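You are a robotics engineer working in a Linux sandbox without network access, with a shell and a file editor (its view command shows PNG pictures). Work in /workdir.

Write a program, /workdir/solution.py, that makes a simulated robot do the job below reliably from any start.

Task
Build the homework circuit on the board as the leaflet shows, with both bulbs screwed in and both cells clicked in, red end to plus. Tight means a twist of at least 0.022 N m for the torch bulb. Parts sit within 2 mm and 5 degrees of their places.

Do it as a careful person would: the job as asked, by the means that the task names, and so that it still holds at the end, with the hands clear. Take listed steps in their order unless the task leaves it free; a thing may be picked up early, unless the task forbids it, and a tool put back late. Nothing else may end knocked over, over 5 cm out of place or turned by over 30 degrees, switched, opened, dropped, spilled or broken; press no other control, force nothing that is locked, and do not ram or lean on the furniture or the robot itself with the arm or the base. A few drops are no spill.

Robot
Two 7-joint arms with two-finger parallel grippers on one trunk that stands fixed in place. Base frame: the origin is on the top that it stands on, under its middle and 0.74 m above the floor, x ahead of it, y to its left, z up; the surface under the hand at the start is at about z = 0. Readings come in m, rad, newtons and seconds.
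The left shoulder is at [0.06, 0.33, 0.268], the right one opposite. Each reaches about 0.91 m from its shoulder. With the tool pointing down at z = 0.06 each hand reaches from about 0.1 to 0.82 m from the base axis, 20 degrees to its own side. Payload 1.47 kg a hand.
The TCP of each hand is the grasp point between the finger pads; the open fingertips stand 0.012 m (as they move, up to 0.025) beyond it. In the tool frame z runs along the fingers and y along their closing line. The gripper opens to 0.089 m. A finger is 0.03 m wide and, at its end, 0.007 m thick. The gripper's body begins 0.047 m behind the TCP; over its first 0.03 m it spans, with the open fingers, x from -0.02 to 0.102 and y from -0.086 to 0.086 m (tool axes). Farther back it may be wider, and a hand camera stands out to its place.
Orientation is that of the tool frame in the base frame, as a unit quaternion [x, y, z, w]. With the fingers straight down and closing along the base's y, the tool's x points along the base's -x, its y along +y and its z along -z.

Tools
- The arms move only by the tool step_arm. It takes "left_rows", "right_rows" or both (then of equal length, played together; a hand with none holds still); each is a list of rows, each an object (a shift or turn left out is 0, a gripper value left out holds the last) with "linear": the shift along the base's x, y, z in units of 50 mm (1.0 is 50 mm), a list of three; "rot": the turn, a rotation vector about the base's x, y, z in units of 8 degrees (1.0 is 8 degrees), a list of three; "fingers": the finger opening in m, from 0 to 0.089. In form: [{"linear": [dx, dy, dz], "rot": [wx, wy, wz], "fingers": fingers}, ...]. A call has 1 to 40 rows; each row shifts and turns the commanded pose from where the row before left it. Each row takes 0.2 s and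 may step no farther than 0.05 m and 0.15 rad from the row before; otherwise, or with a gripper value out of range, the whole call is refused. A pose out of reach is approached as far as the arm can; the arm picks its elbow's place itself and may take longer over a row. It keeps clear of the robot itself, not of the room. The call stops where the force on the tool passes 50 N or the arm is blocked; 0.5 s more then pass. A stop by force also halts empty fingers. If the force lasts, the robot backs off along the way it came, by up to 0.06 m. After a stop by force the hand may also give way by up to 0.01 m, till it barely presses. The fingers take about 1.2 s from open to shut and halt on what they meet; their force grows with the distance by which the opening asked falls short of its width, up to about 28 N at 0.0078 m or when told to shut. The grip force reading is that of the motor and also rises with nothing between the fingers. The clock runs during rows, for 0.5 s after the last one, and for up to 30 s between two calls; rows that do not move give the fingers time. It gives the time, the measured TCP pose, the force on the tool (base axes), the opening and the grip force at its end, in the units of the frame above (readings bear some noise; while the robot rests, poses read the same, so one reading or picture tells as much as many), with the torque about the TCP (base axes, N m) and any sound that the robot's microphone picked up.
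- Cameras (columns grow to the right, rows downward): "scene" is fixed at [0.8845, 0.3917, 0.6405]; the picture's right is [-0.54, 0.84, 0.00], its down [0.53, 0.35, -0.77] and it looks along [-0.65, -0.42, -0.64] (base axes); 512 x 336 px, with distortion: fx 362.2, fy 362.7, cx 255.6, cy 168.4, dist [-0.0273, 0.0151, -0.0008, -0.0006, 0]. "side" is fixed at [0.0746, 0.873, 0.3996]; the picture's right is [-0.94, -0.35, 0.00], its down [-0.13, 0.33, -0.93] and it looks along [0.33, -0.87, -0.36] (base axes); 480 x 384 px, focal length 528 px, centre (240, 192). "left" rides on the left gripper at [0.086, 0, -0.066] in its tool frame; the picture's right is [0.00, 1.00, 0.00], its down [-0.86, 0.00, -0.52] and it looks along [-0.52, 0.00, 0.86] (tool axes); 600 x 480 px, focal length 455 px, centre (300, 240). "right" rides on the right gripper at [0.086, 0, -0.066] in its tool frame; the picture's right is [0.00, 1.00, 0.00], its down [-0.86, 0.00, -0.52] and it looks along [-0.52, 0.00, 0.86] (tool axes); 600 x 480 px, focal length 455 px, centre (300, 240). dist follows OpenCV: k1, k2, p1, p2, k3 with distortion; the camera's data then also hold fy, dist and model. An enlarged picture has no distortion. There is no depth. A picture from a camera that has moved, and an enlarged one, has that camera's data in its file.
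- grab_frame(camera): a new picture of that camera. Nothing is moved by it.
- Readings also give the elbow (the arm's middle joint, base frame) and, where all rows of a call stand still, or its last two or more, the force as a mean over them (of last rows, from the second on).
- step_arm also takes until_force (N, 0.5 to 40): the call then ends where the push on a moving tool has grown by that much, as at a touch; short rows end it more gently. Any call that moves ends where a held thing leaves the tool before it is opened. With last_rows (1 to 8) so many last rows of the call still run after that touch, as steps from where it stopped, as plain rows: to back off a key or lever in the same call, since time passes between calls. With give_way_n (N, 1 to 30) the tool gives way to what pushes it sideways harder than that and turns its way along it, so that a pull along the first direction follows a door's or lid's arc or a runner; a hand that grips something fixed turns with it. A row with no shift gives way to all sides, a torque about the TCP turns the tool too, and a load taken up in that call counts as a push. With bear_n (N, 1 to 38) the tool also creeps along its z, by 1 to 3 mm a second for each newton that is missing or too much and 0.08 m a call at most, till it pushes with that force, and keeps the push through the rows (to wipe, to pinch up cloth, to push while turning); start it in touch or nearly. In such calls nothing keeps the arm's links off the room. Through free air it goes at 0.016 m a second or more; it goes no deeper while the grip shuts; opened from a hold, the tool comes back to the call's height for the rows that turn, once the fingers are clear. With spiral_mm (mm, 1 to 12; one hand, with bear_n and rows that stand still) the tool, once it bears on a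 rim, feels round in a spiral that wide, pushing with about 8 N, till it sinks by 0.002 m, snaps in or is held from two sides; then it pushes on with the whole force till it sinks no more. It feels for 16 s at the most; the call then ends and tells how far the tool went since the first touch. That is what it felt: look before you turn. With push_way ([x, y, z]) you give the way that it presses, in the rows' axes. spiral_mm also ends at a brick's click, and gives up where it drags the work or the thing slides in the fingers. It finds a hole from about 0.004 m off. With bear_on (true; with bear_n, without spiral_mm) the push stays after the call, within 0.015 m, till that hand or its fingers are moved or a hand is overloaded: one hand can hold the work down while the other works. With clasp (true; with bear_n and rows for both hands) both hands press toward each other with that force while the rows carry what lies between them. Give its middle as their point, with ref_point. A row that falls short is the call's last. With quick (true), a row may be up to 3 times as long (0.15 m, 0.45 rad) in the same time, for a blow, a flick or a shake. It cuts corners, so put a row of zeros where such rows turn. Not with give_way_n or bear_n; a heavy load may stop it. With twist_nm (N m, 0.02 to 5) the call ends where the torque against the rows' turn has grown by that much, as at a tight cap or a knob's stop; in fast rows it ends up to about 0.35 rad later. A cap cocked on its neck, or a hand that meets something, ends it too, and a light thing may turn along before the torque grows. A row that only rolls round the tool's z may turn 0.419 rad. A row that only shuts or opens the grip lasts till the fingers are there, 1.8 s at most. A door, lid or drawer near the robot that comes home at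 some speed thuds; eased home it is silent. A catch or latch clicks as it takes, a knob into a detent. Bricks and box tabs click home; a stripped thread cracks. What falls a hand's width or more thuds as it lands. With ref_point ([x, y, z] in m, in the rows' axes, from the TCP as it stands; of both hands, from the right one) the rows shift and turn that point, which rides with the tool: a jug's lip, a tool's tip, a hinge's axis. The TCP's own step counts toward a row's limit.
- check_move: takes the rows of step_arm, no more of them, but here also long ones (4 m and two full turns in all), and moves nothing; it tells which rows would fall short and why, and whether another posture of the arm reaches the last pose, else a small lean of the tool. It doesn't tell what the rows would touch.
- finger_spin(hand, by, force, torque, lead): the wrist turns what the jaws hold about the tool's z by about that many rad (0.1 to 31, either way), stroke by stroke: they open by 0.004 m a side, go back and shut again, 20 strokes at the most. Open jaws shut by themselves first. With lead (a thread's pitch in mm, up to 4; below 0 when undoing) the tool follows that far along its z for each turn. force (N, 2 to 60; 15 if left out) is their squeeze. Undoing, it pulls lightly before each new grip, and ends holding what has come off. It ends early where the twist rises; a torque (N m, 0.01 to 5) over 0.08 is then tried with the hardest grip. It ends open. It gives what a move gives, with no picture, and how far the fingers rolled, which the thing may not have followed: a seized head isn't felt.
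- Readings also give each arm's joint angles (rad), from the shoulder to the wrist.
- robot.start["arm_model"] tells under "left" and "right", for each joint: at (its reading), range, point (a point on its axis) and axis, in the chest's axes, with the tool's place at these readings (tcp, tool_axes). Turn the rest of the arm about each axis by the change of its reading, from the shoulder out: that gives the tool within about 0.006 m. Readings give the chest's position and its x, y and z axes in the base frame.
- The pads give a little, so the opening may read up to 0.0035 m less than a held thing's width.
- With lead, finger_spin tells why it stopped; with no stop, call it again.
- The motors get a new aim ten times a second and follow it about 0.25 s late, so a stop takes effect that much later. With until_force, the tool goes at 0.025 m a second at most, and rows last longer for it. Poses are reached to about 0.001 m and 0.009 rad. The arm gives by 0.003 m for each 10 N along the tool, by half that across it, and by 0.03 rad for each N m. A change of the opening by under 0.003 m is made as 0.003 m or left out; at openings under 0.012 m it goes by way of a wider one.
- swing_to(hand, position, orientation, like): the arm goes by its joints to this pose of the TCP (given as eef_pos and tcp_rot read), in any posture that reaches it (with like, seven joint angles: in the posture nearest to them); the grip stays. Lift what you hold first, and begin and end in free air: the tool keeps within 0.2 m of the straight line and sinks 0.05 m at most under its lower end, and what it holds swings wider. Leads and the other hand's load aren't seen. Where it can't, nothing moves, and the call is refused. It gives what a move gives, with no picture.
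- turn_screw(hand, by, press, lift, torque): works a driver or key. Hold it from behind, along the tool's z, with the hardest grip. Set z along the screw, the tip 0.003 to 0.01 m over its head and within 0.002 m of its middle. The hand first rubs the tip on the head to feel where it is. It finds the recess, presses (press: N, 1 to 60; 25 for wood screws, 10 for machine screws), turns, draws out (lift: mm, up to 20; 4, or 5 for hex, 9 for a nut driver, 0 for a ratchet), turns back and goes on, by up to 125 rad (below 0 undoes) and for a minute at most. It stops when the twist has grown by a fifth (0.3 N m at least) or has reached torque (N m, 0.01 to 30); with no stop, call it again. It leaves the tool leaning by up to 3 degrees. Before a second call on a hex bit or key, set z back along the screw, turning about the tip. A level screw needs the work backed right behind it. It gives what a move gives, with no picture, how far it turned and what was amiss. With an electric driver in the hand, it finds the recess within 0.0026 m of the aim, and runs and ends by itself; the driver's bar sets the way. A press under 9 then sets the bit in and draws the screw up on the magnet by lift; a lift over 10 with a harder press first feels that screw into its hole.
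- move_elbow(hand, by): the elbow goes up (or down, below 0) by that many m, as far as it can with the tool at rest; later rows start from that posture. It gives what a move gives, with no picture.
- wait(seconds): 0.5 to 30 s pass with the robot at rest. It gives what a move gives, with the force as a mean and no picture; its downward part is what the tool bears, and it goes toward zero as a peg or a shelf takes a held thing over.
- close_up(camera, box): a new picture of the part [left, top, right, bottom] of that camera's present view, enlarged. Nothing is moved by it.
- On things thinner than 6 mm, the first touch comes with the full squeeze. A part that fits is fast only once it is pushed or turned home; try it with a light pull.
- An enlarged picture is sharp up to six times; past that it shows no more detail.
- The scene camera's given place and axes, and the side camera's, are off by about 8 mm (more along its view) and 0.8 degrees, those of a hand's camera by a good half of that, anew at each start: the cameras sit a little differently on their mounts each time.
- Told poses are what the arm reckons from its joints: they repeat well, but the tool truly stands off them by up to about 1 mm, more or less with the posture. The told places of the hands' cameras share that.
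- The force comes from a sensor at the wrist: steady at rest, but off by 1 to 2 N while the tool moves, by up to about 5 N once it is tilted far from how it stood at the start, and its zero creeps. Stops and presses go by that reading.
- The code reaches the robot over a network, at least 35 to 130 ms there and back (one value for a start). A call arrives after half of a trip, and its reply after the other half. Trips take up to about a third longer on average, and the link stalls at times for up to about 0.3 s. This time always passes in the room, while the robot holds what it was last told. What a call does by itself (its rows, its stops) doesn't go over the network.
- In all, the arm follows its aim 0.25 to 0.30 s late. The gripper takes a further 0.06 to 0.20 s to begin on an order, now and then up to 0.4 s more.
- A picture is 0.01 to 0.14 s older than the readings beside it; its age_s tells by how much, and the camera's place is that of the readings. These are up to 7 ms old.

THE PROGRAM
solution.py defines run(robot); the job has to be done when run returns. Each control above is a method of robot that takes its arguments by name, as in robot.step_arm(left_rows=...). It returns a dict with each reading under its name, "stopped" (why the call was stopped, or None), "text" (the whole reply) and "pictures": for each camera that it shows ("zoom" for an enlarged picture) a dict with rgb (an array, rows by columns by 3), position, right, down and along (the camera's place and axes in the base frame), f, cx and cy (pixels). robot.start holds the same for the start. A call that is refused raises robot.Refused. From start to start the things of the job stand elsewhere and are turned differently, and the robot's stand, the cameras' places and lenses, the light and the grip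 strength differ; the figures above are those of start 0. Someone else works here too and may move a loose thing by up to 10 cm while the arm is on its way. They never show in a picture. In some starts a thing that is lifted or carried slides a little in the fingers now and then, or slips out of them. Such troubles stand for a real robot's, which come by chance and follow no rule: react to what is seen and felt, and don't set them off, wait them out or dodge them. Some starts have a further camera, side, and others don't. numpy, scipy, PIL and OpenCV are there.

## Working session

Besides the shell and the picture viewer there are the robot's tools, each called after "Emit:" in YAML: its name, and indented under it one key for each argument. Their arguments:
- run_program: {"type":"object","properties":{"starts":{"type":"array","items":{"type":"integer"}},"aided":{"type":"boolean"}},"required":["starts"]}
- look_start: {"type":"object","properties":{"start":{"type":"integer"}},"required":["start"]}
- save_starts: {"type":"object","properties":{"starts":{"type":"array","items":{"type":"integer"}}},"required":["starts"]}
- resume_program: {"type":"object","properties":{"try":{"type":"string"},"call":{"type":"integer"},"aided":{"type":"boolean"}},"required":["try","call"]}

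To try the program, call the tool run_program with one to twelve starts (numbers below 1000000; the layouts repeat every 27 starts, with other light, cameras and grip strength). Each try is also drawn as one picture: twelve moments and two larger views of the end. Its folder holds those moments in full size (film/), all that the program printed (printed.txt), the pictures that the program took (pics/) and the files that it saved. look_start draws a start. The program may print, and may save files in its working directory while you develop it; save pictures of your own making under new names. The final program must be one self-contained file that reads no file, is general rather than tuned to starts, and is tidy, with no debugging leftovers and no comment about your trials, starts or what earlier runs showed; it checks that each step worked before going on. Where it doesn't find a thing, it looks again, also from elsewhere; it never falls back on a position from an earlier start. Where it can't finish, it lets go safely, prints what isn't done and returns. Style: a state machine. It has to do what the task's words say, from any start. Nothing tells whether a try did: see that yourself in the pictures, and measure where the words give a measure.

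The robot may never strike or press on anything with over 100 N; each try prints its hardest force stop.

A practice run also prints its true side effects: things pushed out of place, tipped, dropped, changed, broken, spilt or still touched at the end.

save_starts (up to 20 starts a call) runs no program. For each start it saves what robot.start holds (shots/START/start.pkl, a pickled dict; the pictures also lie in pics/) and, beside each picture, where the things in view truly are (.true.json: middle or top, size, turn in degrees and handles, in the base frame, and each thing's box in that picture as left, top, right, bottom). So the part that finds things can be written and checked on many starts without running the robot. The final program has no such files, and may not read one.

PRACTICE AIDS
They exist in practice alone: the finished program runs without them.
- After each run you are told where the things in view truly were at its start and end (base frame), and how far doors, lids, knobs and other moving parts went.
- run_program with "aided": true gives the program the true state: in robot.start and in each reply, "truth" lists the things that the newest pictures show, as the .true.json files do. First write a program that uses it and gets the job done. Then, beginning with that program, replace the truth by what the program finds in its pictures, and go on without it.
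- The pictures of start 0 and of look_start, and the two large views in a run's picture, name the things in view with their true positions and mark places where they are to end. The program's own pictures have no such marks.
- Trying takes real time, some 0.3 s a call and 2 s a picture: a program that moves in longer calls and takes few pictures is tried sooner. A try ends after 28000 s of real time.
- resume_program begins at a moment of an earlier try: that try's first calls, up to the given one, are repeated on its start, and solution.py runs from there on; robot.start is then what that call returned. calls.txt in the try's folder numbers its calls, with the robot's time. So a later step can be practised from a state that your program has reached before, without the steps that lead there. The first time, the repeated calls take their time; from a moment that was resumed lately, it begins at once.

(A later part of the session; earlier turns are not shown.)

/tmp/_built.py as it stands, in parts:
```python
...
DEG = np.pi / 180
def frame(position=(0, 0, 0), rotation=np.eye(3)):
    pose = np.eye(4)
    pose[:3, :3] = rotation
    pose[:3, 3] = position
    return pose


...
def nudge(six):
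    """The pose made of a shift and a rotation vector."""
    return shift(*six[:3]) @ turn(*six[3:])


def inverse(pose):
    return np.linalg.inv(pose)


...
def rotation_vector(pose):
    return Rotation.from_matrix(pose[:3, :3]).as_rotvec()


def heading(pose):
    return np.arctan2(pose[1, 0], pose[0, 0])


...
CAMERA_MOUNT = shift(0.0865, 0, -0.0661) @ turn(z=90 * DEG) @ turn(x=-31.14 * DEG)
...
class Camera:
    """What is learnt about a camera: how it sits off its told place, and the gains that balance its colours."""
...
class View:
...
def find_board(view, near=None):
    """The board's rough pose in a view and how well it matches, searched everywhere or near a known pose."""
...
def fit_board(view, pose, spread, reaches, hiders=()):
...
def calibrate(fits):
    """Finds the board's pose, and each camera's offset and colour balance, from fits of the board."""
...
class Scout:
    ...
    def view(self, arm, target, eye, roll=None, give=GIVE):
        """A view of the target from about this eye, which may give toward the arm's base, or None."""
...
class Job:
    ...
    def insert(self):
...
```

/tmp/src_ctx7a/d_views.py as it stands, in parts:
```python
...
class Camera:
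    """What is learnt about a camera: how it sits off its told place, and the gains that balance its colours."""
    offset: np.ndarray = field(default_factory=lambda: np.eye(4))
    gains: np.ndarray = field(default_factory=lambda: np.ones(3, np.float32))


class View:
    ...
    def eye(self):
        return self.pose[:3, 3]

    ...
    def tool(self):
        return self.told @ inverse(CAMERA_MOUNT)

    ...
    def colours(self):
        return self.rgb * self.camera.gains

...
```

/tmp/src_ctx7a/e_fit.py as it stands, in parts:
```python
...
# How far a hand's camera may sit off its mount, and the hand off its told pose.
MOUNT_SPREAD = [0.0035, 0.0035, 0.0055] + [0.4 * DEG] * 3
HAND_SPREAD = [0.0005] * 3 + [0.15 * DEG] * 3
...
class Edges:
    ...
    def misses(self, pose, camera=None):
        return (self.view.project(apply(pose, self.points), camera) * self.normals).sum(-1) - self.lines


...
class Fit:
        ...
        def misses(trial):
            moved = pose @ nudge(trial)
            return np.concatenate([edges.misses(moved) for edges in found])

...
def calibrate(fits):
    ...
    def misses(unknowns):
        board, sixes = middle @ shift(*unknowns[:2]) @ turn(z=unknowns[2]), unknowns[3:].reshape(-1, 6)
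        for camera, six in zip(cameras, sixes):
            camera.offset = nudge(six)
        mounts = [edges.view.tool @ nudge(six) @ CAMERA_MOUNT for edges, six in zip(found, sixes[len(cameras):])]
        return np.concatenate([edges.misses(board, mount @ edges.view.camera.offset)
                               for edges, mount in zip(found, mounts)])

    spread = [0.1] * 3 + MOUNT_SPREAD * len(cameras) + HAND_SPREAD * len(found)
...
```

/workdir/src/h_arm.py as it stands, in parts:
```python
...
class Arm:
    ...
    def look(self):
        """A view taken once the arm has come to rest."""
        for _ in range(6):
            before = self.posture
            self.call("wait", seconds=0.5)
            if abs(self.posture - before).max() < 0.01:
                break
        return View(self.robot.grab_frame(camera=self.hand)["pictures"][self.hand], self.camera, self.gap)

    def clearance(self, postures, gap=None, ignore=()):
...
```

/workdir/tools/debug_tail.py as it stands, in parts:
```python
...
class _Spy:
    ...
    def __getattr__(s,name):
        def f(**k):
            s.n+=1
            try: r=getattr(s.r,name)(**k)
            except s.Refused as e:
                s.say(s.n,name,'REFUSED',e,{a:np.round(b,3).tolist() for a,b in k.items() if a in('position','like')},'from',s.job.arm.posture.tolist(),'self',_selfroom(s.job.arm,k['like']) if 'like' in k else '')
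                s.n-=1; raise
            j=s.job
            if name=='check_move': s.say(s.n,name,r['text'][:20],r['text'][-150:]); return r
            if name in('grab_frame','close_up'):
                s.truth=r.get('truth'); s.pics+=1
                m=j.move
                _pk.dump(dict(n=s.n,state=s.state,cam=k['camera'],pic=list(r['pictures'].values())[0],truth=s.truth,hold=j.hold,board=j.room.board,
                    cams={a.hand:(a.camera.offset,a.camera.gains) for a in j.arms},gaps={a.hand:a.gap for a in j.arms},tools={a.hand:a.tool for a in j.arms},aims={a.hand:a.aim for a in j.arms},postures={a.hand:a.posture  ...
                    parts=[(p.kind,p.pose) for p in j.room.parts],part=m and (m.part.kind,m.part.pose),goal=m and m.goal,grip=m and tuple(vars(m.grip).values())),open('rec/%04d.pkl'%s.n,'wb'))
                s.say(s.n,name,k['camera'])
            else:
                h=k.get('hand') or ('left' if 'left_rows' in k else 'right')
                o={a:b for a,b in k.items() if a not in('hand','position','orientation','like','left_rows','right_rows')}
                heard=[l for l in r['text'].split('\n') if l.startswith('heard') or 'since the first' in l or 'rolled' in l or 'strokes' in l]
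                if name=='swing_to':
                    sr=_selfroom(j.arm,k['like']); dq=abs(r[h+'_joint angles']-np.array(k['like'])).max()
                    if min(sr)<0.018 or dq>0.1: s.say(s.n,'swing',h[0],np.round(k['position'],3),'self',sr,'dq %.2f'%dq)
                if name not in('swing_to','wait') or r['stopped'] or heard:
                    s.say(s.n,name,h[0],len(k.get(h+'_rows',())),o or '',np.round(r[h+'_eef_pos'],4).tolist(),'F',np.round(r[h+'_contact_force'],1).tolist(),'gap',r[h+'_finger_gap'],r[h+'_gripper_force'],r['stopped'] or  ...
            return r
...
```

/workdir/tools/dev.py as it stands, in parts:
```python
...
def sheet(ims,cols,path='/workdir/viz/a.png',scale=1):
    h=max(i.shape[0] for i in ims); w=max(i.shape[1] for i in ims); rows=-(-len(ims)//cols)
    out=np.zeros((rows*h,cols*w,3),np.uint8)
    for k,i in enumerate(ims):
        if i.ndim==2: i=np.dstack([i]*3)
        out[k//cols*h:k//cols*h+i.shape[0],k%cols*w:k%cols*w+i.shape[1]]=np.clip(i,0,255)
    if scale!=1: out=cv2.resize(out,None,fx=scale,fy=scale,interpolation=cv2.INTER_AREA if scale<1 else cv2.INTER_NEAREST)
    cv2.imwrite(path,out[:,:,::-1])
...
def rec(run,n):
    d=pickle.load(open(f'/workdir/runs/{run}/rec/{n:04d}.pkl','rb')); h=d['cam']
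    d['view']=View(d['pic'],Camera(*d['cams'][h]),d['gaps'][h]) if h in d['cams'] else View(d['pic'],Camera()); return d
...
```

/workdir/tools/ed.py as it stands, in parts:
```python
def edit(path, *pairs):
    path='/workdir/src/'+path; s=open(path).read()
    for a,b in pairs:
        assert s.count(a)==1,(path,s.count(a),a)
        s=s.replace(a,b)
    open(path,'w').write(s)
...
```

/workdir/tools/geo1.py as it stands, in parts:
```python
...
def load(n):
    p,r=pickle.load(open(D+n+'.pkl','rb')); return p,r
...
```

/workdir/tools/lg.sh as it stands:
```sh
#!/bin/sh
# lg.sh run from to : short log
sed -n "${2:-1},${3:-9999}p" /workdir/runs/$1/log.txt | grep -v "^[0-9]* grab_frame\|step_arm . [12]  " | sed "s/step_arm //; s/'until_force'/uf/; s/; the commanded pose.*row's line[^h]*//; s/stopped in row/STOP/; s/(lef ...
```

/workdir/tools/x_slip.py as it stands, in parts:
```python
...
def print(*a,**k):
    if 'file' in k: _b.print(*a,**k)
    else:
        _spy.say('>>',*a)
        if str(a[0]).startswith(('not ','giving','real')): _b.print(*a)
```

```bash
cd /workdir; cat tools/dev.py | head -80; ls runs | tail -30; cat > /tmp/m.py <<'E'
import sys; sys.path.insert(0,'tools')
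from dev import *
import glob, pickle, os
for d in sorted(glob.glob('runs/*/rec'))[-24:]:
    out=[]
    fs=sorted(glob.glob(d+'/0*.pkl'))[:26]
    R=[pickle.load(open(f,'rb')) for f in fs]
    st=pickle.load(open(d+'/start.pkl','rb'))
    for h in ('left','right'):
        M=[inverse(r['tools'][h])@View(r['pic'],Camera()).told@inverse(CAMERA_MOUNT) for r in R if r['cam']==h]
        if not M: continue
        v=np.array([np.append(m[:3,3]*1000,rotation_vector(m)/DEG) for m in M])
        t=frame(st[h+'_eef_pos'],Rotation.from_quat(st[h+'_tcp_rot']).as_matrix())
        m=inverse(t)@View(st['pictures'][h],Camera()).told@inverse(CAMERA_MOUNT)
        out.append('%s %s sd %s st %s off %s'%(h[0],np.round(v.mean(0),1)[:3],np.round(v.std(0).max(),2),np.round(m[:3,3]*1000,1),np.round(R[-1]['cams'][h][0][:3,3]*1000,1)))
    print(d[5:-4],*out)
E
python /tmp/m.py
```

```text
import glob, pickle, time, json, os, sys
_src=''.join(open(f).read() for f in sorted(glob.glob('/workdir/src/[a-y]_*.py')))
open('/tmp/_built.py','w').write(_src)
exec(compile(_src,'/tmp/_built.py','exec'))
np.set_printoptions(precision=3,suppress=True,linewidth=200)
def start_of(st): return pickle.load(open(f'/workdir/shots/{st}/start.pkl','rb'))
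def sheet(ims,cols,path='/workdir/viz/a.png',scale=1):
    h=max(i.shape[0] for i in ims); w=max(i.shape[1] for i in ims); rows=-(-len(ims)//cols)
    out=np.zeros((rows*h,cols*w,3),np.uint8)
    for k,i in enumerate(ims):
        if i.ndim==2: i=np.dstack([i]*3)
        out[k//cols*h:k//cols*h+i.shape[0],k%cols*w:k%cols*w+i.shape[1]]=np.clip(i,0,255)
    if scale!=1: out=cv2.resize(out,None,fx=scale,fy=scale,interpolation=cv2.INTER_AREA if scale<1 else cv2.INTER_NEAREST)
    cv2.imwrite(path,out[:,:,::-1])
SURV=[f for f in sorted(glob.glob('/workdir/runs/01[2-9]_*/survey.pkl'))]
def load_survey(f,cal=True):
    d=pickle.load(open(f,'rb')); cams={'left':Camera(),'right':Camera()}
    d['views']=[View(r['pic'],cams[r['hand']],r['gap']) for r in d['rec']]; d['cams']=cams; d['name']=f.split('/')[-2]
    tr={}
    for r in d['rec']:
        t=r['truth']
        for x in (t if isinstance(t,list) else t['things'] if t else []): tr[x['name'],tuple(x['centre'])]=x
    d['truth']=list(tr.values())
    if cal:
        c=f.replace('survey.pkl','cal.pkl')
        if os.path.exists(c) and cal!='redo':
            d['board'],o=pickle.load(open(c,'rb'))
            for h in cams: cams[h].offset,cams[h].gains=o[h]
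        else:
            o=calibrate(d['views'],d['B']); d['board']=o[0] if isinstance(o,tuple) else o; d['found']=o
            pickle.dump((d['board'],{h:(cams[h].offset,cams[h].gains) for h in cams}),open(c,'wb'))
    return d
KIND={'blue link':'link','red switch block':'switch','green resistor block':'resistor','yellow bulb holder':'holder','red-tipped cell':'cell','torch bulb':'bulb'}
def truth_pose(t):
    k=KIND[t['name']]; c=np.array(t['centre'],float)
    if k in('cell','bulb'): return shift(*c)@turn(z=t['yaw']*DEG)
    return shift(c[0],c[1],c[2]-t['size'][2]/2+0.008)@turn(z=t['yaw']*DEG)
def draw_fit(fit,i=0,size=360,pad=0.25,pts=None):
    e=fit.edges[i]; v=e.view; p=v.project(apply(fit.pose,e.points if pts is None else pts))
    if not len(p): p=v.project(fit.pose[None,:3,3])+[[-30,-30],[30,30]]
    c=(p.min(0)+p.max(0))/2; r=np.ptp(p,axis=0).max()*(0.5+pad)+3; k=size/(2*r)
    im=cv2.warpAffine(v.rgb,np.array([[k,0,-(c[0]-r)*k],[0,k,-(c[1]-r)*k]]),(size,size),flags=cv2.INTER_CUBIC)
    im=(255*(im/255)**0.7).astype(np.uint8)
    p=v.project(apply(fit.pose,e.points)); m=e.misses(fit.pose)
    for a,n,mm in zip(p,e.normals,m):
        A=((a-c+r)*k*16).astype(int); Bq=((a-n*mm-c+r)*k*16).astype(int)
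        cv2.line(im,tuple(A),tuple(Bq),(255,0,255),1,cv2.LINE_AA,4); cv2.circle(im,tuple(A),16,(0,255,0) if abs(mm)<1.3 else (255,255,255),-1,cv2.LINE_AA,4)
    cv2.putText(im,'%.2f'%fit.share,(2,14),0,0.5,(255,255,0),1)
    return im
class FakeRobot:
    class Refused(Exception): pass
    def __init__(s,start): s.start=start
def draw_room(room,k=2):
    h=room.heights; im=cv2.applyColorMap(np.clip(h/0.3*235+20,0,255).astype(np.uint8),cv2.COLORMAP_TURBO)[:,:,::-1]*(h>0)[...,None]
    im[(room.to_wood==0)&(h==0)]=(110,90,70); im=cv2.resize(im,None,fx=k,fy=k,interpolation=cv2.INTER_NEAREST)
    px=lambda P:(((P[:,:2]-room.origin)/CELL_SIZE+.5)*k)[:,::-1].round().astype(np.int32)
    for b in room.board_boxes()+[b for p in room.parts for b in p.boxes()[:2]]: cv2.polylines(im,[cv2.convexHull(px(b.corners()))],True,(255,255,255),1)
    for c,r,t in room.columns(): cv2.circle(im,tuple(px(c[None])[0]),int(r/CELL_SIZE*k),(255,255,255),1)
    return np.ascontiguousarray(im[::-1,::-1])
def room_of(f):
    d=load_survey(f); room=Room(); rb=FakeRobot(d['start']); arms=[Arm(rb,h,room) for h in ('left','right')]
    room.expect(d['board']); room.parts=[Part(*a) for a in pickle.load(open(f.replace('survey.pkl','parts.pkl'),'rb'))][:13]
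    room.carve(d['views']); return d,room
def rec(run,n):
    d=pickle.load(open(f'/workdir/runs/{run}/rec/{n:04d}.pkl','rb')); h=d['cam']
    d['view']=View(d['pic'],Camera(*d['cams'][h]),d['gaps'][h]) if h in d['cams'] else View(d['pic'],Camera()); return d
def recs(run,*states):
    out=[]
    for f in sorted(glob.glob(f'/workdir/runs/{run}/rec/0*.pkl')):
        d=rec(run,int(f[-8:-4]))
        if not states or d['state'] in states: out.append(d)
    return out
def crop(view,centre,r,size=400,gamma=0.7):
    c=view.project(np.asarray(centre)); k=size/(2*r)
    im=cv2.warpAffine(view.rgb,np.array([[k,0,-(c[0]-r)*k],[0,k,-(c[1]-r)*k]]),(size,size),flags=cv2.INTER_CUBIC)
    return (255*(im/255)**gamma).astype(np.uint8),(lambda P:(view.project(P)-c+r)*k)
def room_at(run,n=None):
    r=pickle.load(open(f'/workdir/runs/{run}/rec/room.pkl','rb')); st=pickle.load(open(f'/workdir/runs/{run}/rec/start.pkl','rb'))
    room=Room(); rb=FakeRobot(st); arms=[Arm(rb,h,room) for h in ('left','right')]
    room.expect(r['board']); room.origin=r['origin']; room.places=room.origin+np.moveaxis(np.mgrid[:275,:400],0,-1)*CELL_SIZE; room.heights=r['heights']; room.to_wood=r['to_wood']; room.measure()
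025_start49
025_start50
025_start51
025_start52
025_start53
025_start54
026_start30
026_start33
026_start34
026_start35
026_start36
026_start38
026_start39
026_start53
027_start43
027_start44
027_start46
027_start47
027_start48
027_start51
028_start55
028_start56
028_start57
028_start58
028_start59
028_start60
028_start64
028_start68
028_start69
028_start74
026_start30 l [-0.  -0.3 -0. ] sd 0.47 st [-0.7  0.5  0.2] off [-2.1  0.3  7.9] r [-0.1 -0.1 -0.1] sd 0.57 st [ 0.6  0.8 -0.2] off [ 0.7 -0.4 -2.9]
026_start33 l [-0.3  0.2 -0.1] sd 0.59 st [ 0.2 -0.4  0. ] off [-2.5 -1.7  0. ] r [ 0.2 -0.  -0. ] sd 0.63 st [-0.8 -0.1 -0.1] off [-0.9 -0.3 -5.5]
026_start34 l [-0.3  0.1 -0.1] sd 0.52 st [ 0.5 -0.6  0.2] off [-1.7  0.7  3.2] r [0.2 0.  0. ] sd 0.53 st [-0.5 -0.5 -0.1] off [-0.   4.3  5.7]
026_start35 l [-0.6  0.  -0.3] sd 0.58 st [0.3 0.9 0.2] off [-1.3 -1.4  0.1] r [-0.2  0.4 -0.2] sd 0.53 st [ 0.5 -0.2 -0.2] off [-1.5  0.   0.6]
026_start36 l [0.1 0.2 0.1] sd 0.51 st [ 0.1 -0.4 -0. ] off [-1.5  0.8  2.5] r [ 0.1  0.2 -0. ] sd 0.49 st [-0.5 -0.1 -0.1] off [ 2.6 -2.4  5.3]
026_start38 l [-0.4  0.1 -0.1] sd 0.38 st [0.5 0.3 0. ] off [0.1 2.1 0.6] r [-1.3  0.2  1.7] sd 0.4 st [-1.2 -0.6  1.8] off [ -2.2   2.6 -13.2]
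026_start39 l [ 0.1 -0.1  0.1] sd 0.46 st [-0.6  0.2 -0.1] off [ 1.3 -0.5  6.9] r [-0.1 -0.  -0.1] sd 0.33 st [ 0.3  0.  -0.3] off [-0.4  0.4  0.9]
026_start53 l [-0.1 -0.2  0. ] sd 0.42 st [ 0.2  0.4 -0.3] off [0.8 1.6 6.2] r [-0.2  0.1 -0.2] sd 0.45 st [ 0.3 -0.3 -0.1] off [-0.   1.6  7.2]
027_start43 l [-0.  -0.2  0. ] sd 0.36 st [-0.1  0.4  0.1] off [ 2.   0.7 -3.4] r [-0.2  0.1 -0.2] sd 0.32 st [ 0.5 -0.2 -0.3] off [ 0.2  0.5 -5. ]
027_start44 l [-0.2  0.1 -0. ] sd 0.53 st [ 0.5 -0.2 -0.2] off [-3.  -0.8  0.2] r [ 0.1 -0.1 -0. ] sd 0.31 st [-0.6 -0.5 -0.2] off [ 1.  -4.5 -6.5]
027_start46 l [ 0.2 -0.2  0.2] sd 0.46 st [-0.6 -0.2 -0.1] off [-2.9 -1.   2.3] r [ 0. -0.  0.] sd 0.46 st [-0.1  0.3 -0.4] off [ 2.4 -3.4  3.5]
027_start47 l [-0.2  0.2 -0.1] sd 0.43 st [-0.  -0.9  0.1] off [ 0.3 -2.1 -2.1] r [-0.  -0.2 -0.1] sd 0.5 st [-0.7  0.1  0.1] off [-3.3  1.8  1.7]
027_start48 l [-0.3  0.  -0. ] sd 0.51 st [ 1.  -0.3 -0. ] off [ 3.2  3.2 -8.4] r [-0.1  0.2 -0.3] sd 0.5 st [-0.4 -0.5 -0.3] off [-0.6 -3.8 -6.8]
027_start51 l [0.1 0.2 0. ] sd 0.53 st [-0.8 -0.1 -0.1] off [ 1.9 -2.  -4.1] r [-0.2 -0.2 -0.1] sd 0.42 st [-0.1  0.4 -0.1] off [ 0.1  1.  -2.3]
028_start55 l [ 1.  -0.1  0.6] sd 0.61 st [ 0.2 -0.1  0.4] off [-1.1  6.2  0.6] r [ 0.  -0.2  0.1] sd 0.38 st [ 0.1  0.4 -0.3] off [0.4 0.3 4.4]
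028_start56 l [-0.3  0.2 -0.1] sd 0.49 st [ 0.  -0.4 -0. ] off [0.6 1.9 7.8] r [ 0.1 -0.  -0.1] sd 0.37 st [-0.2 -0.1 -0.2] off [-2.   2.2 -5.4]
028_start57 l [-0.2 -0.3 -0.1] sd 0.72 st [-0.1  0.5  0.1] off [0. 0. 0.] r [-2.8 -0.2  4. ] sd 0.52 st [-1.8 -0.   4.1] off [0. 0. 0.]
028_start58 l [0.1 0.  0.1] sd 0.51 st [-0.6 -0.8  0.2] off [-1.8 -0.1  2.8] r [ 0.1 -0.1 -0. ] sd 0.42 st [-0.6  0.3 -0.2] off [-2.1  0.8  9.1]
028_start59 l [-0.1 -0.4 -0. ] sd 0.53 st [-0.6  0.4 -0.1] off [-0.1  1.6  1.2] r [-0.2 -0.2 -0.1] sd 0.44 st [0.5 0.6 0. ] off [ 6. -3. -2.]
028_start60 l [-0.2  0.  -0.1] sd 0.43 st [ 0.4 -0.1 -0.2] off [ 4.3  2.6 -5.4] r [0.1 0.  0. ] sd 0.44 st [-0.3 -0.5 -0.3] off [ 2.3 -1.1  4.3]
028_start64 l [-1.7  0.3  3. ] sd 0.42 st [-1.8 -0.4  2.9] off [ -4.9   1.6 -14.6] r [-0.   0.4 -0. ] sd 0.57 st [-0.9  0.1 -0.2] off [ 0.3 -2.3 -7.9]
028_start68 l [-0.2 -0.2 -0. ] sd 0.46 st [0.5 0.5 0. ] off [-5.3  0.5  1.9] r [-0.   0.1 -0.3] sd 0.55 st [ 0.4 -0.7 -0.2] off [-2.3  0.2 11.4]
028_start69 l [0.2 0.3 0.2] sd 0.62 st [-0.  -0.5 -0.1] off [ 0.9  2.9 -3.2] r [ 0.1  0.1 -0.1] sd 0.49 st [-0.8  0.5 -0. ] off [-3.4 -0.5  0.1]
028_start74 l [-0.4  0.1 -0. ] sd 0.52 st [ 0.4 -0.4  0. ] off [-4.   1.   1.3] r [0.1 0.2 0. ] sd 0.58 st [-0.5 -0.4 -0.2] off [ 0.7 -1.9 10.1]
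```

```bash
cd /workdir; cat tools/dev.py | sed -n 80,140p; cat > /tmp/e.py <<'E'
import sys; sys.path.insert(0,'tools')
from ed import *
edit('d_views.py',
('''    """What is learnt about a camera: how it sits off its told place, and the gains that balance its colours."""
    offset: np.ndarray = field(default_factory=lambda: np.eye(4))
    gains: np.ndarray = field(default_factory=lambda: np.ones(3, np.float32))
''','''    """What is learnt of a camera: how it sits off its told pose, its colour balance, and its told pose on the tool."""
    offset: np.ndarray = field(default_factory=lambda: np.eye(4))
    gains: np.ndarray = field(default_factory=lambda: np.ones(3, np.float32))
    mount: np.ndarray = field(default_factory=CAMERA_MOUNT.copy)
    readings: int = 0

    def note_mount(self, mount):
        self.readings += 1
        self.mount[:3, 3] += (mount - self.mount)[:3, 3] / self.readings
'''),
("return self.told @ inverse(CAMERA_MOUNT)","return self.told @ inverse(self.camera.mount)"))
edit('e_fit.py',
("[0.0035, 0.0035, 0.0055]","[0.0035, 0.0035, 0.007]"),
('''        mounts = [edges.view.tool @ nudge(six) @ CAMERA_MOUNT for edges, six in zip(found, sixes[len(cameras):])]
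        return np.concatenate([edges.misses(board, mount @ edges.view.camera.offset)
                               for edges, mount in zip(found, mounts)])
''','''        tools = [edges.view.tool @ nudge(six) for edges, six in zip(found, sixes[len(cameras):])]
        return np.concatenate([edges.misses(board, tool @ edges.view.camera.mount @ edges.view.camera.offset)
                               for edges, tool in zip(found, tools)])
'''))
edit('h_arm.py',
('''        return View(self.robot.grab_frame(camera=self.hand)["pictures"][self.hand], self.camera, self.gap)
''','''        view = View(self.robot.grab_frame(camera=self.hand)["pictures"][self.hand], self.camera, self.gap)
        self.camera.note_mount(inverse(self.tool) @ view.told)
        return view
'''))
E
python /tmp/e.py
sed -i 's/(a.camera.offset,a.camera.gains) for a in j.arms/(a.camera.offset,a.camera.gains,a.camera.mount.copy()) for a in j.arms/; s/a.camera.offset,a.camera.gains=d\[.cams.\]\[a.hand\]/a.camera.offset,a.camera.gains=d["cams"][a.hand][:2]; a.camera.mount=(d["cams"][a.hand]+(a.camera.mount,))[2]; a.camera.readings=20*(len(d["cams"][a.hand])>2)/' tools/debug_tail.py; grep -n "cams" tools/debug_tail.py | cut -c1-250
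grep -n "calibrated" runs/028_start57/log.txt runs/028_start64/log.txt runs/028_start55/log.txt; grep -n "board share" runs/028_start57/log.txt | head -20
```

```text
    room.expect(r['board']); room.origin=r['origin']; room.places=room.origin+np.moveaxis(np.mgrid[:275,:400],0,-1)*CELL_SIZE; room.heights=r['heights']; room.to_wood=r['to_wood']; room.measure()
    if 'votes' in r:
        import zlib; room.free,room.blocked,room.lighter=pickle.loads(zlib.decompress(r['votes']))
    room.parts=[Part(*p) for p in (r['parts'] if n is None else rec(run,n)['parts'])]
    for a,q in zip(arms,r['rests']): a.rest=q; a.reply=dict(a.reply); a.reply[a.hand+'_joint angles']=q
    return room

def surveys(extra=()):
    """(name, views, truth) for all surveys at hand"""
    for f in SURV:
        if '013' in f:
            d=load_survey(f); yield d['name'],d['views'],d['truth']
    for run in extra:
        R=[r for r in recs(run,'survey')]; cams=recs(run,'approach')[0]['cams']; cams={h:Camera(*c) for h,c in cams.items()}
        V=[View(r['pic'],cams[r['cam']],r['gaps'][r['cam']]) for r in R]; tr={}
        for r in R:
            for x in r['truth'] or []: tr[x['name'],tuple(x['centre'])]=x
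        yield run,[v for v in V if v.eye[2]>0.3],list(tr.values())
def falls():
    for f in sorted(glob.glob('/workdir/runs/026_*/rec/falls.pkl')):
        run=f.split('/')[-3]; ns=[int(x[-8:-4]) for x in sorted(glob.glob(f'/workdir/runs/{run}/rec/0*.pkl'))]
        for k,d in enumerate(pickle.load(open(f,'rb'))):
            n0,n1,n2=d['n']; d['run']=run; d['name']='%s.%d'%(run[9:],k)
            d['wide']=[rec(run,n) for n in ns if n0<n<=n1]; d['close']=[rec(run,n) for n in ns if n1<n<=n2]
            yield d
24:                    cams={a.hand:(a.camera.offset,a.camera.gains,a.camera.mount.copy()) for a in j.arms},gaps={a.hand:a.gap for a in j.arms},tools={a.hand:a.tool for a in j.arms},aims={a.hand:a.aim for a in j.arms},postures={a.hand:a.posture for a
92:            a.rest=q; a.reply=robot.start if a.hand+'_eef_pos' in robot.start else robot.wait(seconds=0.5); a.aim=a.tool; a.camera.offset,a.camera.gains=d["cams"][a.hand][:2]; a.camera.mount=(d["cams"][a.hand]+(a.camera.mount,))[2]; a.camera.readi
runs/028_start57/log.txt:80:   calibrated [ 0.3149 -0.0786  0.012 ] 0.2 [(array([-2.4,  4.4, -1.8]), array([-0.08, -0.19, -0.33])), (array([ -0.8,   0. , -18.7]), array([ 0.48, -0.41,  0.29]))] [0.3 0.6 0.4 0.9 1.2]
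runs/028_start57/log.txt:113:   calibrated [ 0.3139 -0.0795  0.012 ] 0.08 [(array([-2. ,  4.7, -1.7]), array([-0.06, -0.18, -0.25])), (array([ -1.3,   1.4, -18. ]), array([ 0.33, -0.4 ,  0.52]))] [1.  1.7 1.2 1.8 1.4 2.4 2.7 2.6 2.4 3.4 3.9]
runs/028_start64/log.txt:18:   calibrated [0.3153 0.07   0.012 ] 0.2 [(array([ -4.9,   1.6, -14.6]), array([ 0.09, -0.43,  0.35])), (array([ 0.3, -2.3, -7.9]), array([-0.1 , -0.08, -0.4 ]))] [0.4 0.4 0.4 0.5 0.4 0.6]
runs/028_start64/log.txt:52:   calibrated [0.3151 0.0697 0.012 ] 0.09 [(array([ -4.1,   1.5, -14.7]), array([ 0.08, -0.49,  0.46])), (array([ 0.1, -2.9, -7.8]), array([-0.17, -0.06, -0.31]))] [0.4 0.5 0.5 0.7 0.7 0.8 0.6 1.  0.8 0.8 0.7 1.3]
runs/028_start55/log.txt:20:   calibrated [0.3157 0.4204 0.012 ] -0.26 [(array([-1.1,  6.2,  0.6]), array([ 0.11, -0.07,  0.1 ])), (array([0.4, 0.3, 4.4]), array([0.  , 0.41, 0.1 ]))] [0.4 0.5 0.5 0.2 0.1 0.3]
runs/028_start55/log.txt:45:   calibrated [0.3159 0.4203 0.012 ] -0.26 [(array([-1.3,  6.4,  0.7]), array([ 0.15, -0.05,  0.07])), (array([0.4, 0.3, 4.3]), array([0.  , 0.42, 0.09]))] [0.4 0.5 0.4 0.2 0.2 0.3 0.5 0.4 0.4]
7:   board share 1.00 n 238 moved [-1.1  0.1 -2.2] [-0.12  0.13 -0.1 ]
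11:   board share 1.00 n 240 moved [-0.3  0.6 -2.1] [ 0.1  -0.32 -0.12]
13:   board share 1.00 n 238 moved [-0.6 -0.4 -3.1] [-0.03  0.23 -0.11]
15:   board share 1.00 n 239 moved [ -3.6  -0.7 -17.6] [-0.53 -0.01  0.55]
17:   board share 1.00 n 240 moved [  1.7  -2.8 -16.5] [-0.32 -0.2   0.52]
19:   board share 1.00 n 240 moved [  2.4   3.7 -17.3] [-0.26  0.12  0.61]
21:   board share 1.00 n 239 moved [ -1.5  -2.8 -16.3] [-0.33 -0.08  0.53]
23:   board share 1.00 n 240 moved [  2.6   0.8 -17. ] [-0.23 -0.04 -0.4 ]
25:   board share 1.00 n 238 moved [ -1.    2.6 -17.2] [-0.55  0.13  0.59]
34:   board share 1.00 n 238 moved [-1.4  0.1 -2.2] [-0.1   0.08 -0.09]
37:   board share 1.00 n 240 moved [-0.4  0.5 -2. ] [ 0.22 -0.31 -0.12]
40:   board share 1.00 n 240 moved [-0.7  1.4 -3.1] [ 0.1   0.02 -0.17]
42:   board share 1.00 n 239 moved [ -3.4  -0.5 -17.6] [-0.52  0.01  0.56]
44:   board share 1.00 n 240 moved [  1.5  -3.  -16.3] [-0.25 -0.2   0.53]
46:   board share 1.00 n 240 moved [  2.1   1.8 -17.2] [-0.4   0.2   0.62]
48:   board share 1.00 n 239 moved [ -1.5  -2.7 -16.5] [-0.33 -0.02  0.51]
50:   board share 1.00 n 240 moved [  2.9   0.8 -16.9] [-0.27 -0.04  0.58]
52:   board share 1.00 n 237 moved [ -0.8   2.3 -17.3] [-0.54  0.04  0.6 ]
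61:   board share 1.00 n 238 moved [-1.   0.  -2.1] [-0.15  0.07 -0.12]
65:   board share 1.00 n 240 moved [-0.4 -1.1 -1.9] [ 0.26 -0.26 -0.08]
```

```bash
cd /workdir; W=200 tools/lg.sh 028_start57 0 120 | cut -c1-220 | head -120
```

```text
sed: -e expression #1, char 6: invalid usage of line address 0
```

```bash
cd /workdir; sed -n 1,115p runs/028_start57/log.txt | cut -c1-200
```

```text
== get_bearings t=0
1 step_arm l 2  [0.3591, 0.1558, 0.3604] F [0.1, -0.1, -0.1] gap 0.0888 0.0 
2 step_arm r 4  [0.3974, -0.2367, 0.3598] F [-0.1, 0.0, 0.1] gap 0.0888 0.2 
3 grab_frame scene
== survey t=23
15 grab_frame left
   board share 1.00 n 238 moved [-1.1  0.1 -2.2] [-0.12  0.13 -0.1 ]
16 swing l [ 0.323 -0.066  0.367] self [0.154, 0.294] dq 0.11
17 swing l [ 0.274 -0.055  0.38 ] self [0.095, 0.291] dq 0.12
19 grab_frame left
   board share 1.00 n 240 moved [-0.3  0.6 -2.1] [ 0.1  -0.32 -0.12]
23 grab_frame left
   board share 1.00 n 238 moved [-0.6 -0.4 -3.1] [-0.03  0.23 -0.11]
32 grab_frame right
   board share 1.00 n 239 moved [ -3.6  -0.7 -17.6] [-0.53 -0.01  0.55]
35 grab_frame right
   board share 1.00 n 240 moved [  1.7  -2.8 -16.5] [-0.32 -0.2   0.52]
39 grab_frame right
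   board share 1.00 n 240 moved [  2.4   3.7 -17.3] [-0.26  0.12  0.61]
43 grab_frame right
   board share 1.00 n 239 moved [ -1.5  -2.8 -16.3] [-0.33 -0.08  0.53]
47 grab_frame right
   board share 1.00 n 240 moved [  2.6   0.8 -17. ] [-0.23 -0.04 -0.4 ]
51 grab_frame right
   board share 1.00 n 238 moved [ -1.    2.6 -17.2] [-0.55  0.13  0.59]
>> survey: the right camera did not see the board well enough
== recover t=113
== get_bearings t=113
52 step_arm l 4  [0.126, 0.785, 0.4005] F [0.1, 0.0, 0.2] gap 0.0888 0.1 
53 step_arm r 4  [0.3254, -0.2051, 0.3812] F [0.0, -0.3, 0.2] gap 0.0888 0.0 
54 grab_frame scene
== survey t=125
64 grab_frame left
   board share 1.00 n 238 moved [-1.4  0.1 -2.2] [-0.1   0.08 -0.09]
65 swing l [ 0.323 -0.065  0.367] self [0.154, 0.294] dq 0.14
68 grab_frame left
   board share 1.00 n 240 moved [-0.4  0.5 -2. ] [ 0.22 -0.31 -0.12]
69 swing l [ 0.277 -0.09   0.366] self [0.134, 0.293] dq 0.10
72 grab_frame left
   board share 1.00 n 240 moved [-0.7  1.4 -3.1] [ 0.1   0.02 -0.17]
81 grab_frame right
   board share 1.00 n 239 moved [ -3.4  -0.5 -17.6] [-0.52  0.01  0.56]
84 grab_frame right
   board share 1.00 n 240 moved [  1.5  -3.  -16.3] [-0.25 -0.2   0.53]
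88 grab_frame right
   board share 1.00 n 240 moved [  2.1   1.8 -17.2] [-0.4   0.2   0.62]
92 grab_frame right
   board share 1.00 n 239 moved [ -1.5  -2.7 -16.5] [-0.33 -0.02  0.51]
96 grab_frame right
   board share 1.00 n 240 moved [  2.9   0.8 -16.9] [-0.27 -0.04  0.58]
100 grab_frame right
   board share 1.00 n 237 moved [ -0.8   2.3 -17.3] [-0.54  0.04  0.6 ]
>> survey: the right camera did not see the board well enough
== recover t=202
== get_bearings t=202
101 step_arm l 4  [0.1271, 0.784, 0.4011] F [0.0, -0.1, 0.3] gap 0.0888 0.0 
102 step_arm r 4  [0.3253, -0.2049, 0.381] F [0.1, 0.1, 0.2] gap 0.0888 0.1 
103 grab_frame scene
== survey t=218
113 grab_frame left
   board share 1.00 n 238 moved [-1.   0.  -2.1] [-0.15  0.07 -0.12]
114 swing l [ 0.323 -0.066  0.367] self [0.154, 0.294] dq 0.19
115 swing l [ 0.274 -0.055  0.38 ] self [0.095, 0.291] dq 0.13
117 grab_frame left
   board share 1.00 n 240 moved [-0.4 -1.1 -1.9] [ 0.26 -0.26 -0.08]
121 grab_frame left
   board share 1.00 n 238 moved [ 1.   1.4 -3.3] [ 0.1   0.06 -0.12]
130 grab_frame right
   board share 1.00 n 239 moved [ -3.5  -0.5 -17.5] [-0.54  0.03  0.58]
133 grab_frame right
   board share 1.00 n 240 moved [  1.6  -2.6 -16.5] [-0.27 -0.16  0.53]
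137 grab_frame right
   board share 1.00 n 240 moved [  2.    1.7 -17. ] [-0.43  0.07  0.57]
141 grab_frame right
   board share 1.00 n 239 moved [ -1.4  -2.9 -16.3] [-0.35 -0.06  0.51]
145 grab_frame right
   board share 1.00 n 240 moved [  2.9   0.8 -17.1] [-0.26 -0.06  0.58]
149 grab_frame right
   board share 1.00 n 237 moved [ -0.9   2.4 -17.1] [-0.53  0.07  0.59]
   calibrated [ 0.3149 -0.0786  0.012 ] 0.2 [(array([-2.4,  4.4, -1.8]), array([-0.08, -0.19, -0.33])), (array([ -0.8,   0. , -18.7]), array([ 0.48, -0.41,  0.29]))] [0.3 0.6 0.4 0.9 1.2]
153 grab_frame right
156 grab_frame right
159 grab_frame right
162 grab_frame right
166 grab_frame right
169 grab_frame right
172 grab_frame right
175 grab_frame right
178 grab_frame right
179 swing r [ 0.585 -0.175  0.414] self [0.183, 0.298] dq 0.11
182 grab_frame right
186 grab_frame right
188 swing r [ 0.396 -0.655  0.427] self [0.183, 0.306] dq 0.14
194 grab_frame left
197 grab_frame left
200 grab_frame left
203 grab_frame left
206 grab_frame left
210 grab_frame left
215 grab_frame left
220 grab_frame left
   board share 0.96 n 199 moved [0.2 0.6 0. ] [ 0.14  0.02 -0.04]
225 grab_frame left
   board share 0.96 n 183 moved [-0.1  0.4  0. ] [ 0.09  0.03 -0.04]
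230 grab_frame left
   board share 0.97 n 196 moved [ 0.3 -0.1  0. ] [ 0.12 -0.01 -0.09]
241 grab_frame right
   board share 0.94 n 203 moved [ 0.3 -2.8 -0.4] [-0.1  -0.13  0.1 ]
244 grab_frame right
   board share 0.95 n 214 moved [-3.6 -0.3 -0.4] [-0.12  0.31  0.16]
248 grab_frame right
   board share 0.96 n 189 moved [-3.5 -5.  -0.5] [-0.58  0.04  0.04]
   calibrated [ 0.3139 -0.0795  0.012 ] 0.08 [(array([-2. ,  4.7, -1.7]), array([-0.06, -0.18, -0.25])), (array([ -1.3,   1.4, -18. ]), array([ 0.33, -0.4 ,  0.52]))] [1.  1.7 1.2 1.8 1.4 2.4 2.7 2.6 
== choose t=504
== approach t=504 switch left Grip(yaw=180, lean=-15, offset=0.0, shallow=False, room=0.0045) slot cost 1.4 [ 0.129 -0.186  0.008] -> [ 0.384 -0.149  0.02 ]
```

```bash
cd /workdir; cat > /tmp/c.py <<'E'
import sys; sys.path.insert(0,'tools')
from dev import *
run='028_start57'
cams={'left':Camera(),'right':Camera()}
R={n:rec(run,n) for n in (113,117,121,130,133,137,141,145,149,220,225,230,241,244,248)}
rough=R[113]['board']; print(rough[:3,3],heading(rough)/DEG)
print([ (x['name'],x['centre'],x['yaw']) for x in R[113]['truth'] if 'board' in x['name']])
ims=[]
for n,r in R.items():
    v=View(r['pic'],cams[r['cam']],r['gaps'][r['cam']])
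    pose,score=find_board(v,rough)
    fit=fit_board(v,pose,[0.005]*3+[0.02]*3,(0.005,0.003,0.002))
    fit2=fit_board(v,fit.pose,[0.02]*3+[0.02]*3,(0.005,0.003,0.002))
    print(n,r['cam'],r['pic']['f'],r['pic']['cx'],r['pic']['cy'],round(score,2),pose[:3,3],fit.pose[:3,3],round(fit.share,2),np.median(abs(fit.edges[0].misses(fit.pose))).round(2),fit2.pose[:3,3],np.median(abs(fit2.edges[0].misses(fit2.pose))).round(2))
    if n in(130,137,241,244): ims.append(v.rgb)
sheet(ims,2)
E
python /tmp/c.py
```

```text
[ 0.314 -0.084  0.012] 0.0
[]
113 left 454.6 300.0 240.0 0.77 [ 0.318 -0.084  0.012] [ 0.317 -0.084  0.01 ] 1.0 0.27 [ 0.317 -0.084  0.01 ] 0.27
117 left 454.6 300.0 240.0 0.77 [ 0.32  -0.072  0.012] [ 0.32  -0.073  0.01 ] 1.0 0.25 [ 0.32  -0.073  0.01 ] 0.25
121 left 454.6 300.0 240.0 0.74 [ 0.31  -0.084  0.012] [ 0.311 -0.083  0.009] 1.0 0.21 [ 0.311 -0.083  0.009] 0.21
130 right 454.6 300.0 240.0 0.42 [ 0.314 -0.086  0.012] [ 0.31  -0.086 -0.006] 1.0 0.15 [ 0.31  -0.086 -0.006] 0.15
133 right 454.6 300.0 240.0 0.45 [ 0.318 -0.084  0.012] [ 0.32  -0.087 -0.004] 1.0 0.17 [ 0.32  -0.087 -0.005] 0.16
137 right 454.6 300.0 240.0 0.42 [ 0.31  -0.08   0.012] [ 0.312 -0.078 -0.005] 1.0 0.14 [ 0.312 -0.078 -0.006] 0.13
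141 right 454.6 300.0 240.0 0.45 [ 0.316 -0.086  0.012] [ 0.315 -0.089 -0.004] 1.0 0.17 [ 0.314 -0.089 -0.005] 0.17
145 right 454.6 300.0 240.0 0.43 [ 0.316 -0.08   0.012] [ 0.319 -0.079 -0.005] 1.0 0.17 [ 0.319 -0.079 -0.006] 0.17
149 right 454.6 300.0 240.0 0.42 [ 0.31  -0.084  0.012] [ 0.309 -0.082 -0.005] 1.0 0.18 [ 0.309 -0.082 -0.006] 0.18
220 left 454.6 300.0 240.0 0.4 [ 0.32  -0.082  0.012] [ 0.318 -0.081  0.008] 0.93 0.17 [ 0.318 -0.081  0.008] 0.18
225 left 454.6 300.0 240.0 0.47 [ 0.316 -0.072  0.012] [ 0.317 -0.074  0.009] 0.93 0.17 [ 0.317 -0.074  0.009] 0.16
230 left 454.6 300.0 240.0 0.49 [ 0.31  -0.082  0.012] [ 0.311 -0.08   0.008] 0.95 0.18 [ 0.311 -0.08   0.008] 0.18
241 right 454.6 300.0 240.0 0.25 [ 0.306 -0.096  0.012] [ 0.311 -0.095  0.021] 0.17 0.79 [ 0.318 -0.096  0.02 ] 1.04
244 right 454.6 300.0 240.0 0.2 [ 0.308 -0.066  0.012] [ 0.312 -0.07   0.001] 0.23 0.93 [ 0.318 -0.075 -0.011] 1.4
248 right 454.6 300.0 240.0 0.24 [ 0.302 -0.094  0.012] [ 0.308 -0.096  0.018] 0.23 0.59 [ 0.307 -0.097  0.024] 1.14
```

View /workdir/viz/a.png

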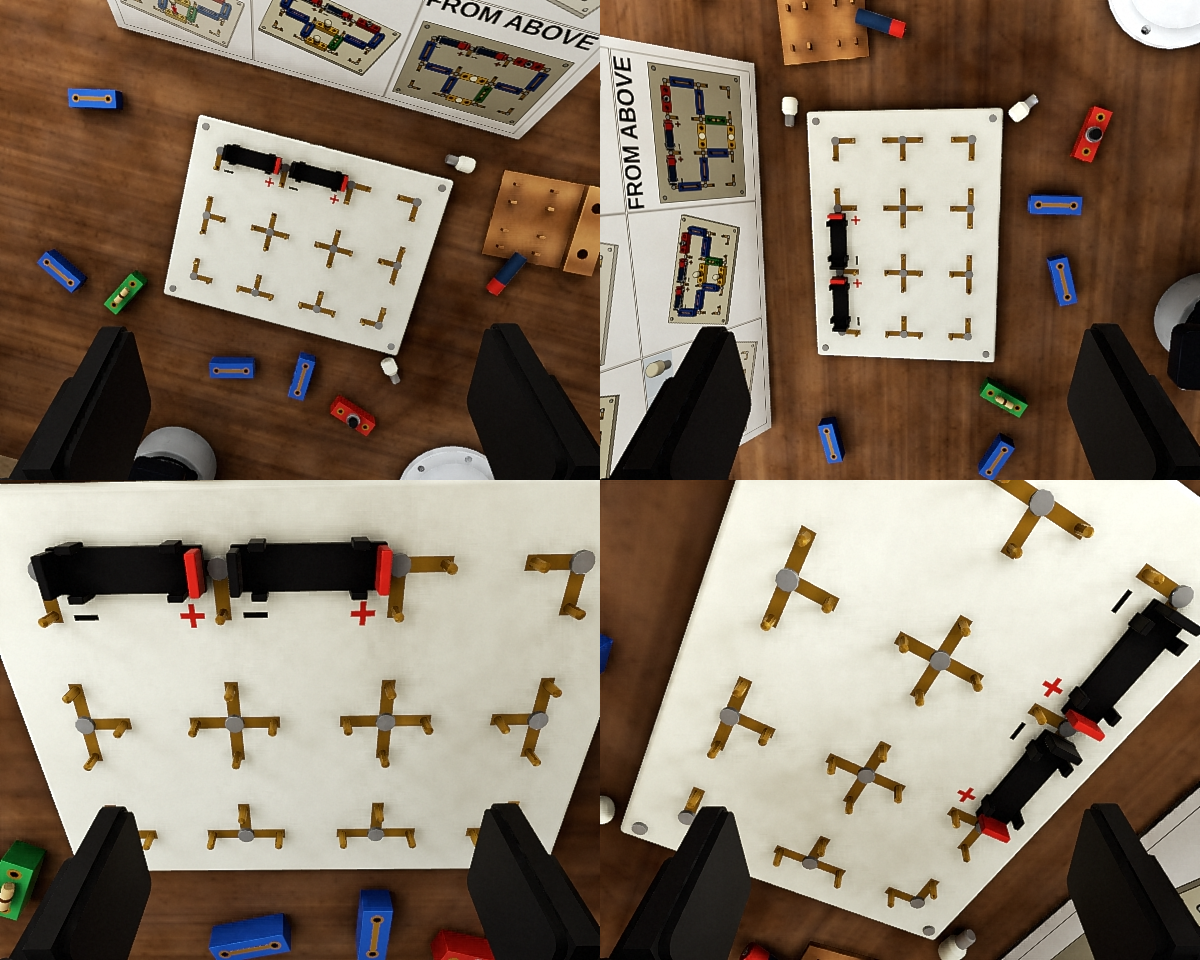

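```bash
cd /workdir; cat > /tmp/c.py <<'E'
import sys; sys.path.insert(0,'tools')
from dev import *
run='028_start57'
cams={'left':Camera(),'right':Camera()}
R={n:rec(run,n) for n in (113,117,121,130,133,137,141,145,149,220,225,230,241,244,248)}
rough=R[113]['board']
F={}
for n,r in R.items():
    v=View(r['pic'],cams[r['cam']],r['gaps'][r['cam']]); cams[r['cam']].note_mount(inverse(r['tools'][r['cam']])@v.told)
    if n<200:
        pose,score=find_board(v,rough)
        F[n]=fit_board(v,pose,[0.005]*3+[0.02]*3,(0.005,0.003,0.002))
    else:
        v.camera.offset=r['view'].camera.offset
        F[n]=fit_board(v,r['board'],[0.004]*3+[0.01]*3,(0.005,0.003,0.002,0.001))
    print(n,r['cam'],v.eye,r['postures'][r['cam']],F[n].share, (r['tools'][r['cam']]@inverse(v.tool))[:3,3]*0)
def show(ns):
    b=calibrate([F[n] for n in ns])
    print(ns,b[:3,3]*1000,round(heading(b)/DEG,2),[(np.round(c.offset[:3,3]*1000,1),np.round(rotation_vector(c.offset)/DEG,2)) for c in cams.values()],np.round([np.median(abs(F[n].edges[0].misses(b))) for n in ns],1))
show([113,117,121,220,225,230])
show([130,133,137,141,145,149])
show([130,133,137,141,145,149,241,244,248])
show([241,244,248])
show(list(F))
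E
python /tmp/c.py; grep -i "board" runs/028_start57/*.txt | grep -v share | head -5 | cut -c1-300
```

```text
113 left [ 0.415 -0.083  0.472] [ 0.796 -0.236  0.126  1.979 -0.017  1.023  0.426] 1.0 [-0. -0.  0.]
117 left [0.264 0.004 0.472] [ 1.485  0.148 -0.323  1.421 -0.195  1.866  2.719] 1.0 [ 0. -0. -0.]
121 left [ 0.264 -0.17   0.472] [ 1.114 -0.236 -0.021  1.976  0.08   1.038 -0.527] 1.0 [ 0. -0. -0.]
130 right [ 0.413 -0.085  0.468] [ 0.565 -0.602  0.117  2.248 -0.019  1.162  0.426] 1.0 [ 0. -0. -0.]
133 right [0.265 0.002 0.467] [ 0.719 -0.709  0.054  2.321  0.23   1.208 -0.869] 1.0 [ 0. -0.  0.]
137 right [ 0.264 -0.17   0.468] [ 0.771 -0.396  0.195  1.986 -0.222  1.772  2.512] 1.0 [-0. -0.  0.]
141 right [0.363 0.001 0.468] [ 0.829 -0.557  0.028  2.222 -0.068  1.145  0.08 ] 1.0 [ 0. -0. -0.]
145 right [ 0.215 -0.084  0.468] [ 0.618 -0.405 -0.014  2.002  0.29   1.719 -2.264] 1.0 [-0. -0. -0.]
149 right [ 0.363 -0.169  0.468] [ 0.703 -0.525  0.143  2.131 -0.272  1.492  1.639] 1.0 [ 0. -0. -0.]
220 left [ 0.413 -0.075  0.185] [ 0.782  0.215  0.215  2.131 -0.073  0.798  1.045] 0.964824120603015 [-0. -0.  0.]
225 left [0.263 0.005 0.185] [ 2.258  0.38  -1.203  2.22   0.283  0.792  2.717] 0.9562841530054644 [-0. -0.  0.]
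230 left [ 0.268 -0.163  0.185] [ 1.292  0.213 -0.264  2.135  0.091  0.796 -1.124] 0.9693877551020408 [-0. -0.  0.]
241 right [ 0.421 -0.079  0.195] [ 0.829 -0.166 -0.077  2.58  -0.035  0.716  0.782] 0.9554455445544554 [ 0. -0. -0.]
244 right [0.26  0.014 0.194] [ 0.798 -0.18   0.017  2.592  0.019  0.726 -1.292] 0.9528301886792453 [ 0. -0. -0.]
248 right [ 0.262 -0.171  0.194] [ 0.361 -0.312  0.529  2.7    0.01   0.679  2.7  ] 0.968421052631579 [ 0. -0. -0.]
[113, 117, 121, 220, 225, 230] [315.01  -78.446  12.   ] 0.01 [(array([-2. ,  4.6, -1.7]), array([-0.06, -0.23, -0.18])), (array([ -0.8,   0. , -18.7]), array([ 0.48, -0.41,  0.29]))] [0.3 0.5 0.4 0.4 0.4 0.2]
[130, 133, 137, 141, 145, 149] [313.856 -81.512  12.   ] 0.21 [(array([-2. ,  4.6, -1.7]), array([-0.06, -0.23, -0.18])), (array([ -0.6,   1.1, -18.1]), array([ 0.21, -0.4 ,  0.31]))] [0.7 0.7 0.5 0.6 1.1 0.7]
[130, 133, 137, 141, 145, 149, 241, 244, 248] [313.051 -80.941  12.   ] 0.1 [(array([-2. ,  4.6, -1.7]), array([-0.06, -0.23, -0.18])), (array([ -1.2,   1.4, -18. ]), array([ 0.21, -0.37,  0.47]))] [1.  1.4 1.2 1.1 2.  1.1 0.6 0.9 1.2]
[241, 244, 248] [312.658 -80.614  12.   ] 0.38 [(array([-2. ,  4.6, -1.7]), array([-0.06, -0.23, -0.18])), (array([ -1.7,   1.4, -17.7]), array([ 0.16, -0.25,  0.32]))] [0.7 1.2 0.9]
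[113, 117, 121, 130, 133, 137, 141, 145, 149, 220, 225, 230, 241, 244, 248] [313.939 -79.818  12.   ] 0.09 [(array([-2. ,  4.7, -1.7]), array([-0.06, -0.18, -0.26])), (array([ -1.3,   1.3, -18. ]), array([ 0.23, -0.37,  0.48]))] [1.1 1.9 1.4 1.8 2.3 1.9 1.9 3.2 1.9 2.7 2.9 2.7 2.4 3.  3.4]
runs/028_start57/log.txt:>> survey: the right camera did not see the board well enough
runs/028_start57/log.txt:>> survey: the right camera did not see the board well enough
runs/028_start57/log.txt:>> not done: the link at (0.000, 0.070) on the board
runs/028_start57/log.txt:>> not done: the link at (-0.035, 0.035) on the board
runs/028_start57/log.txt:>> not done: the link at (0.000, -0.070) on the board
```

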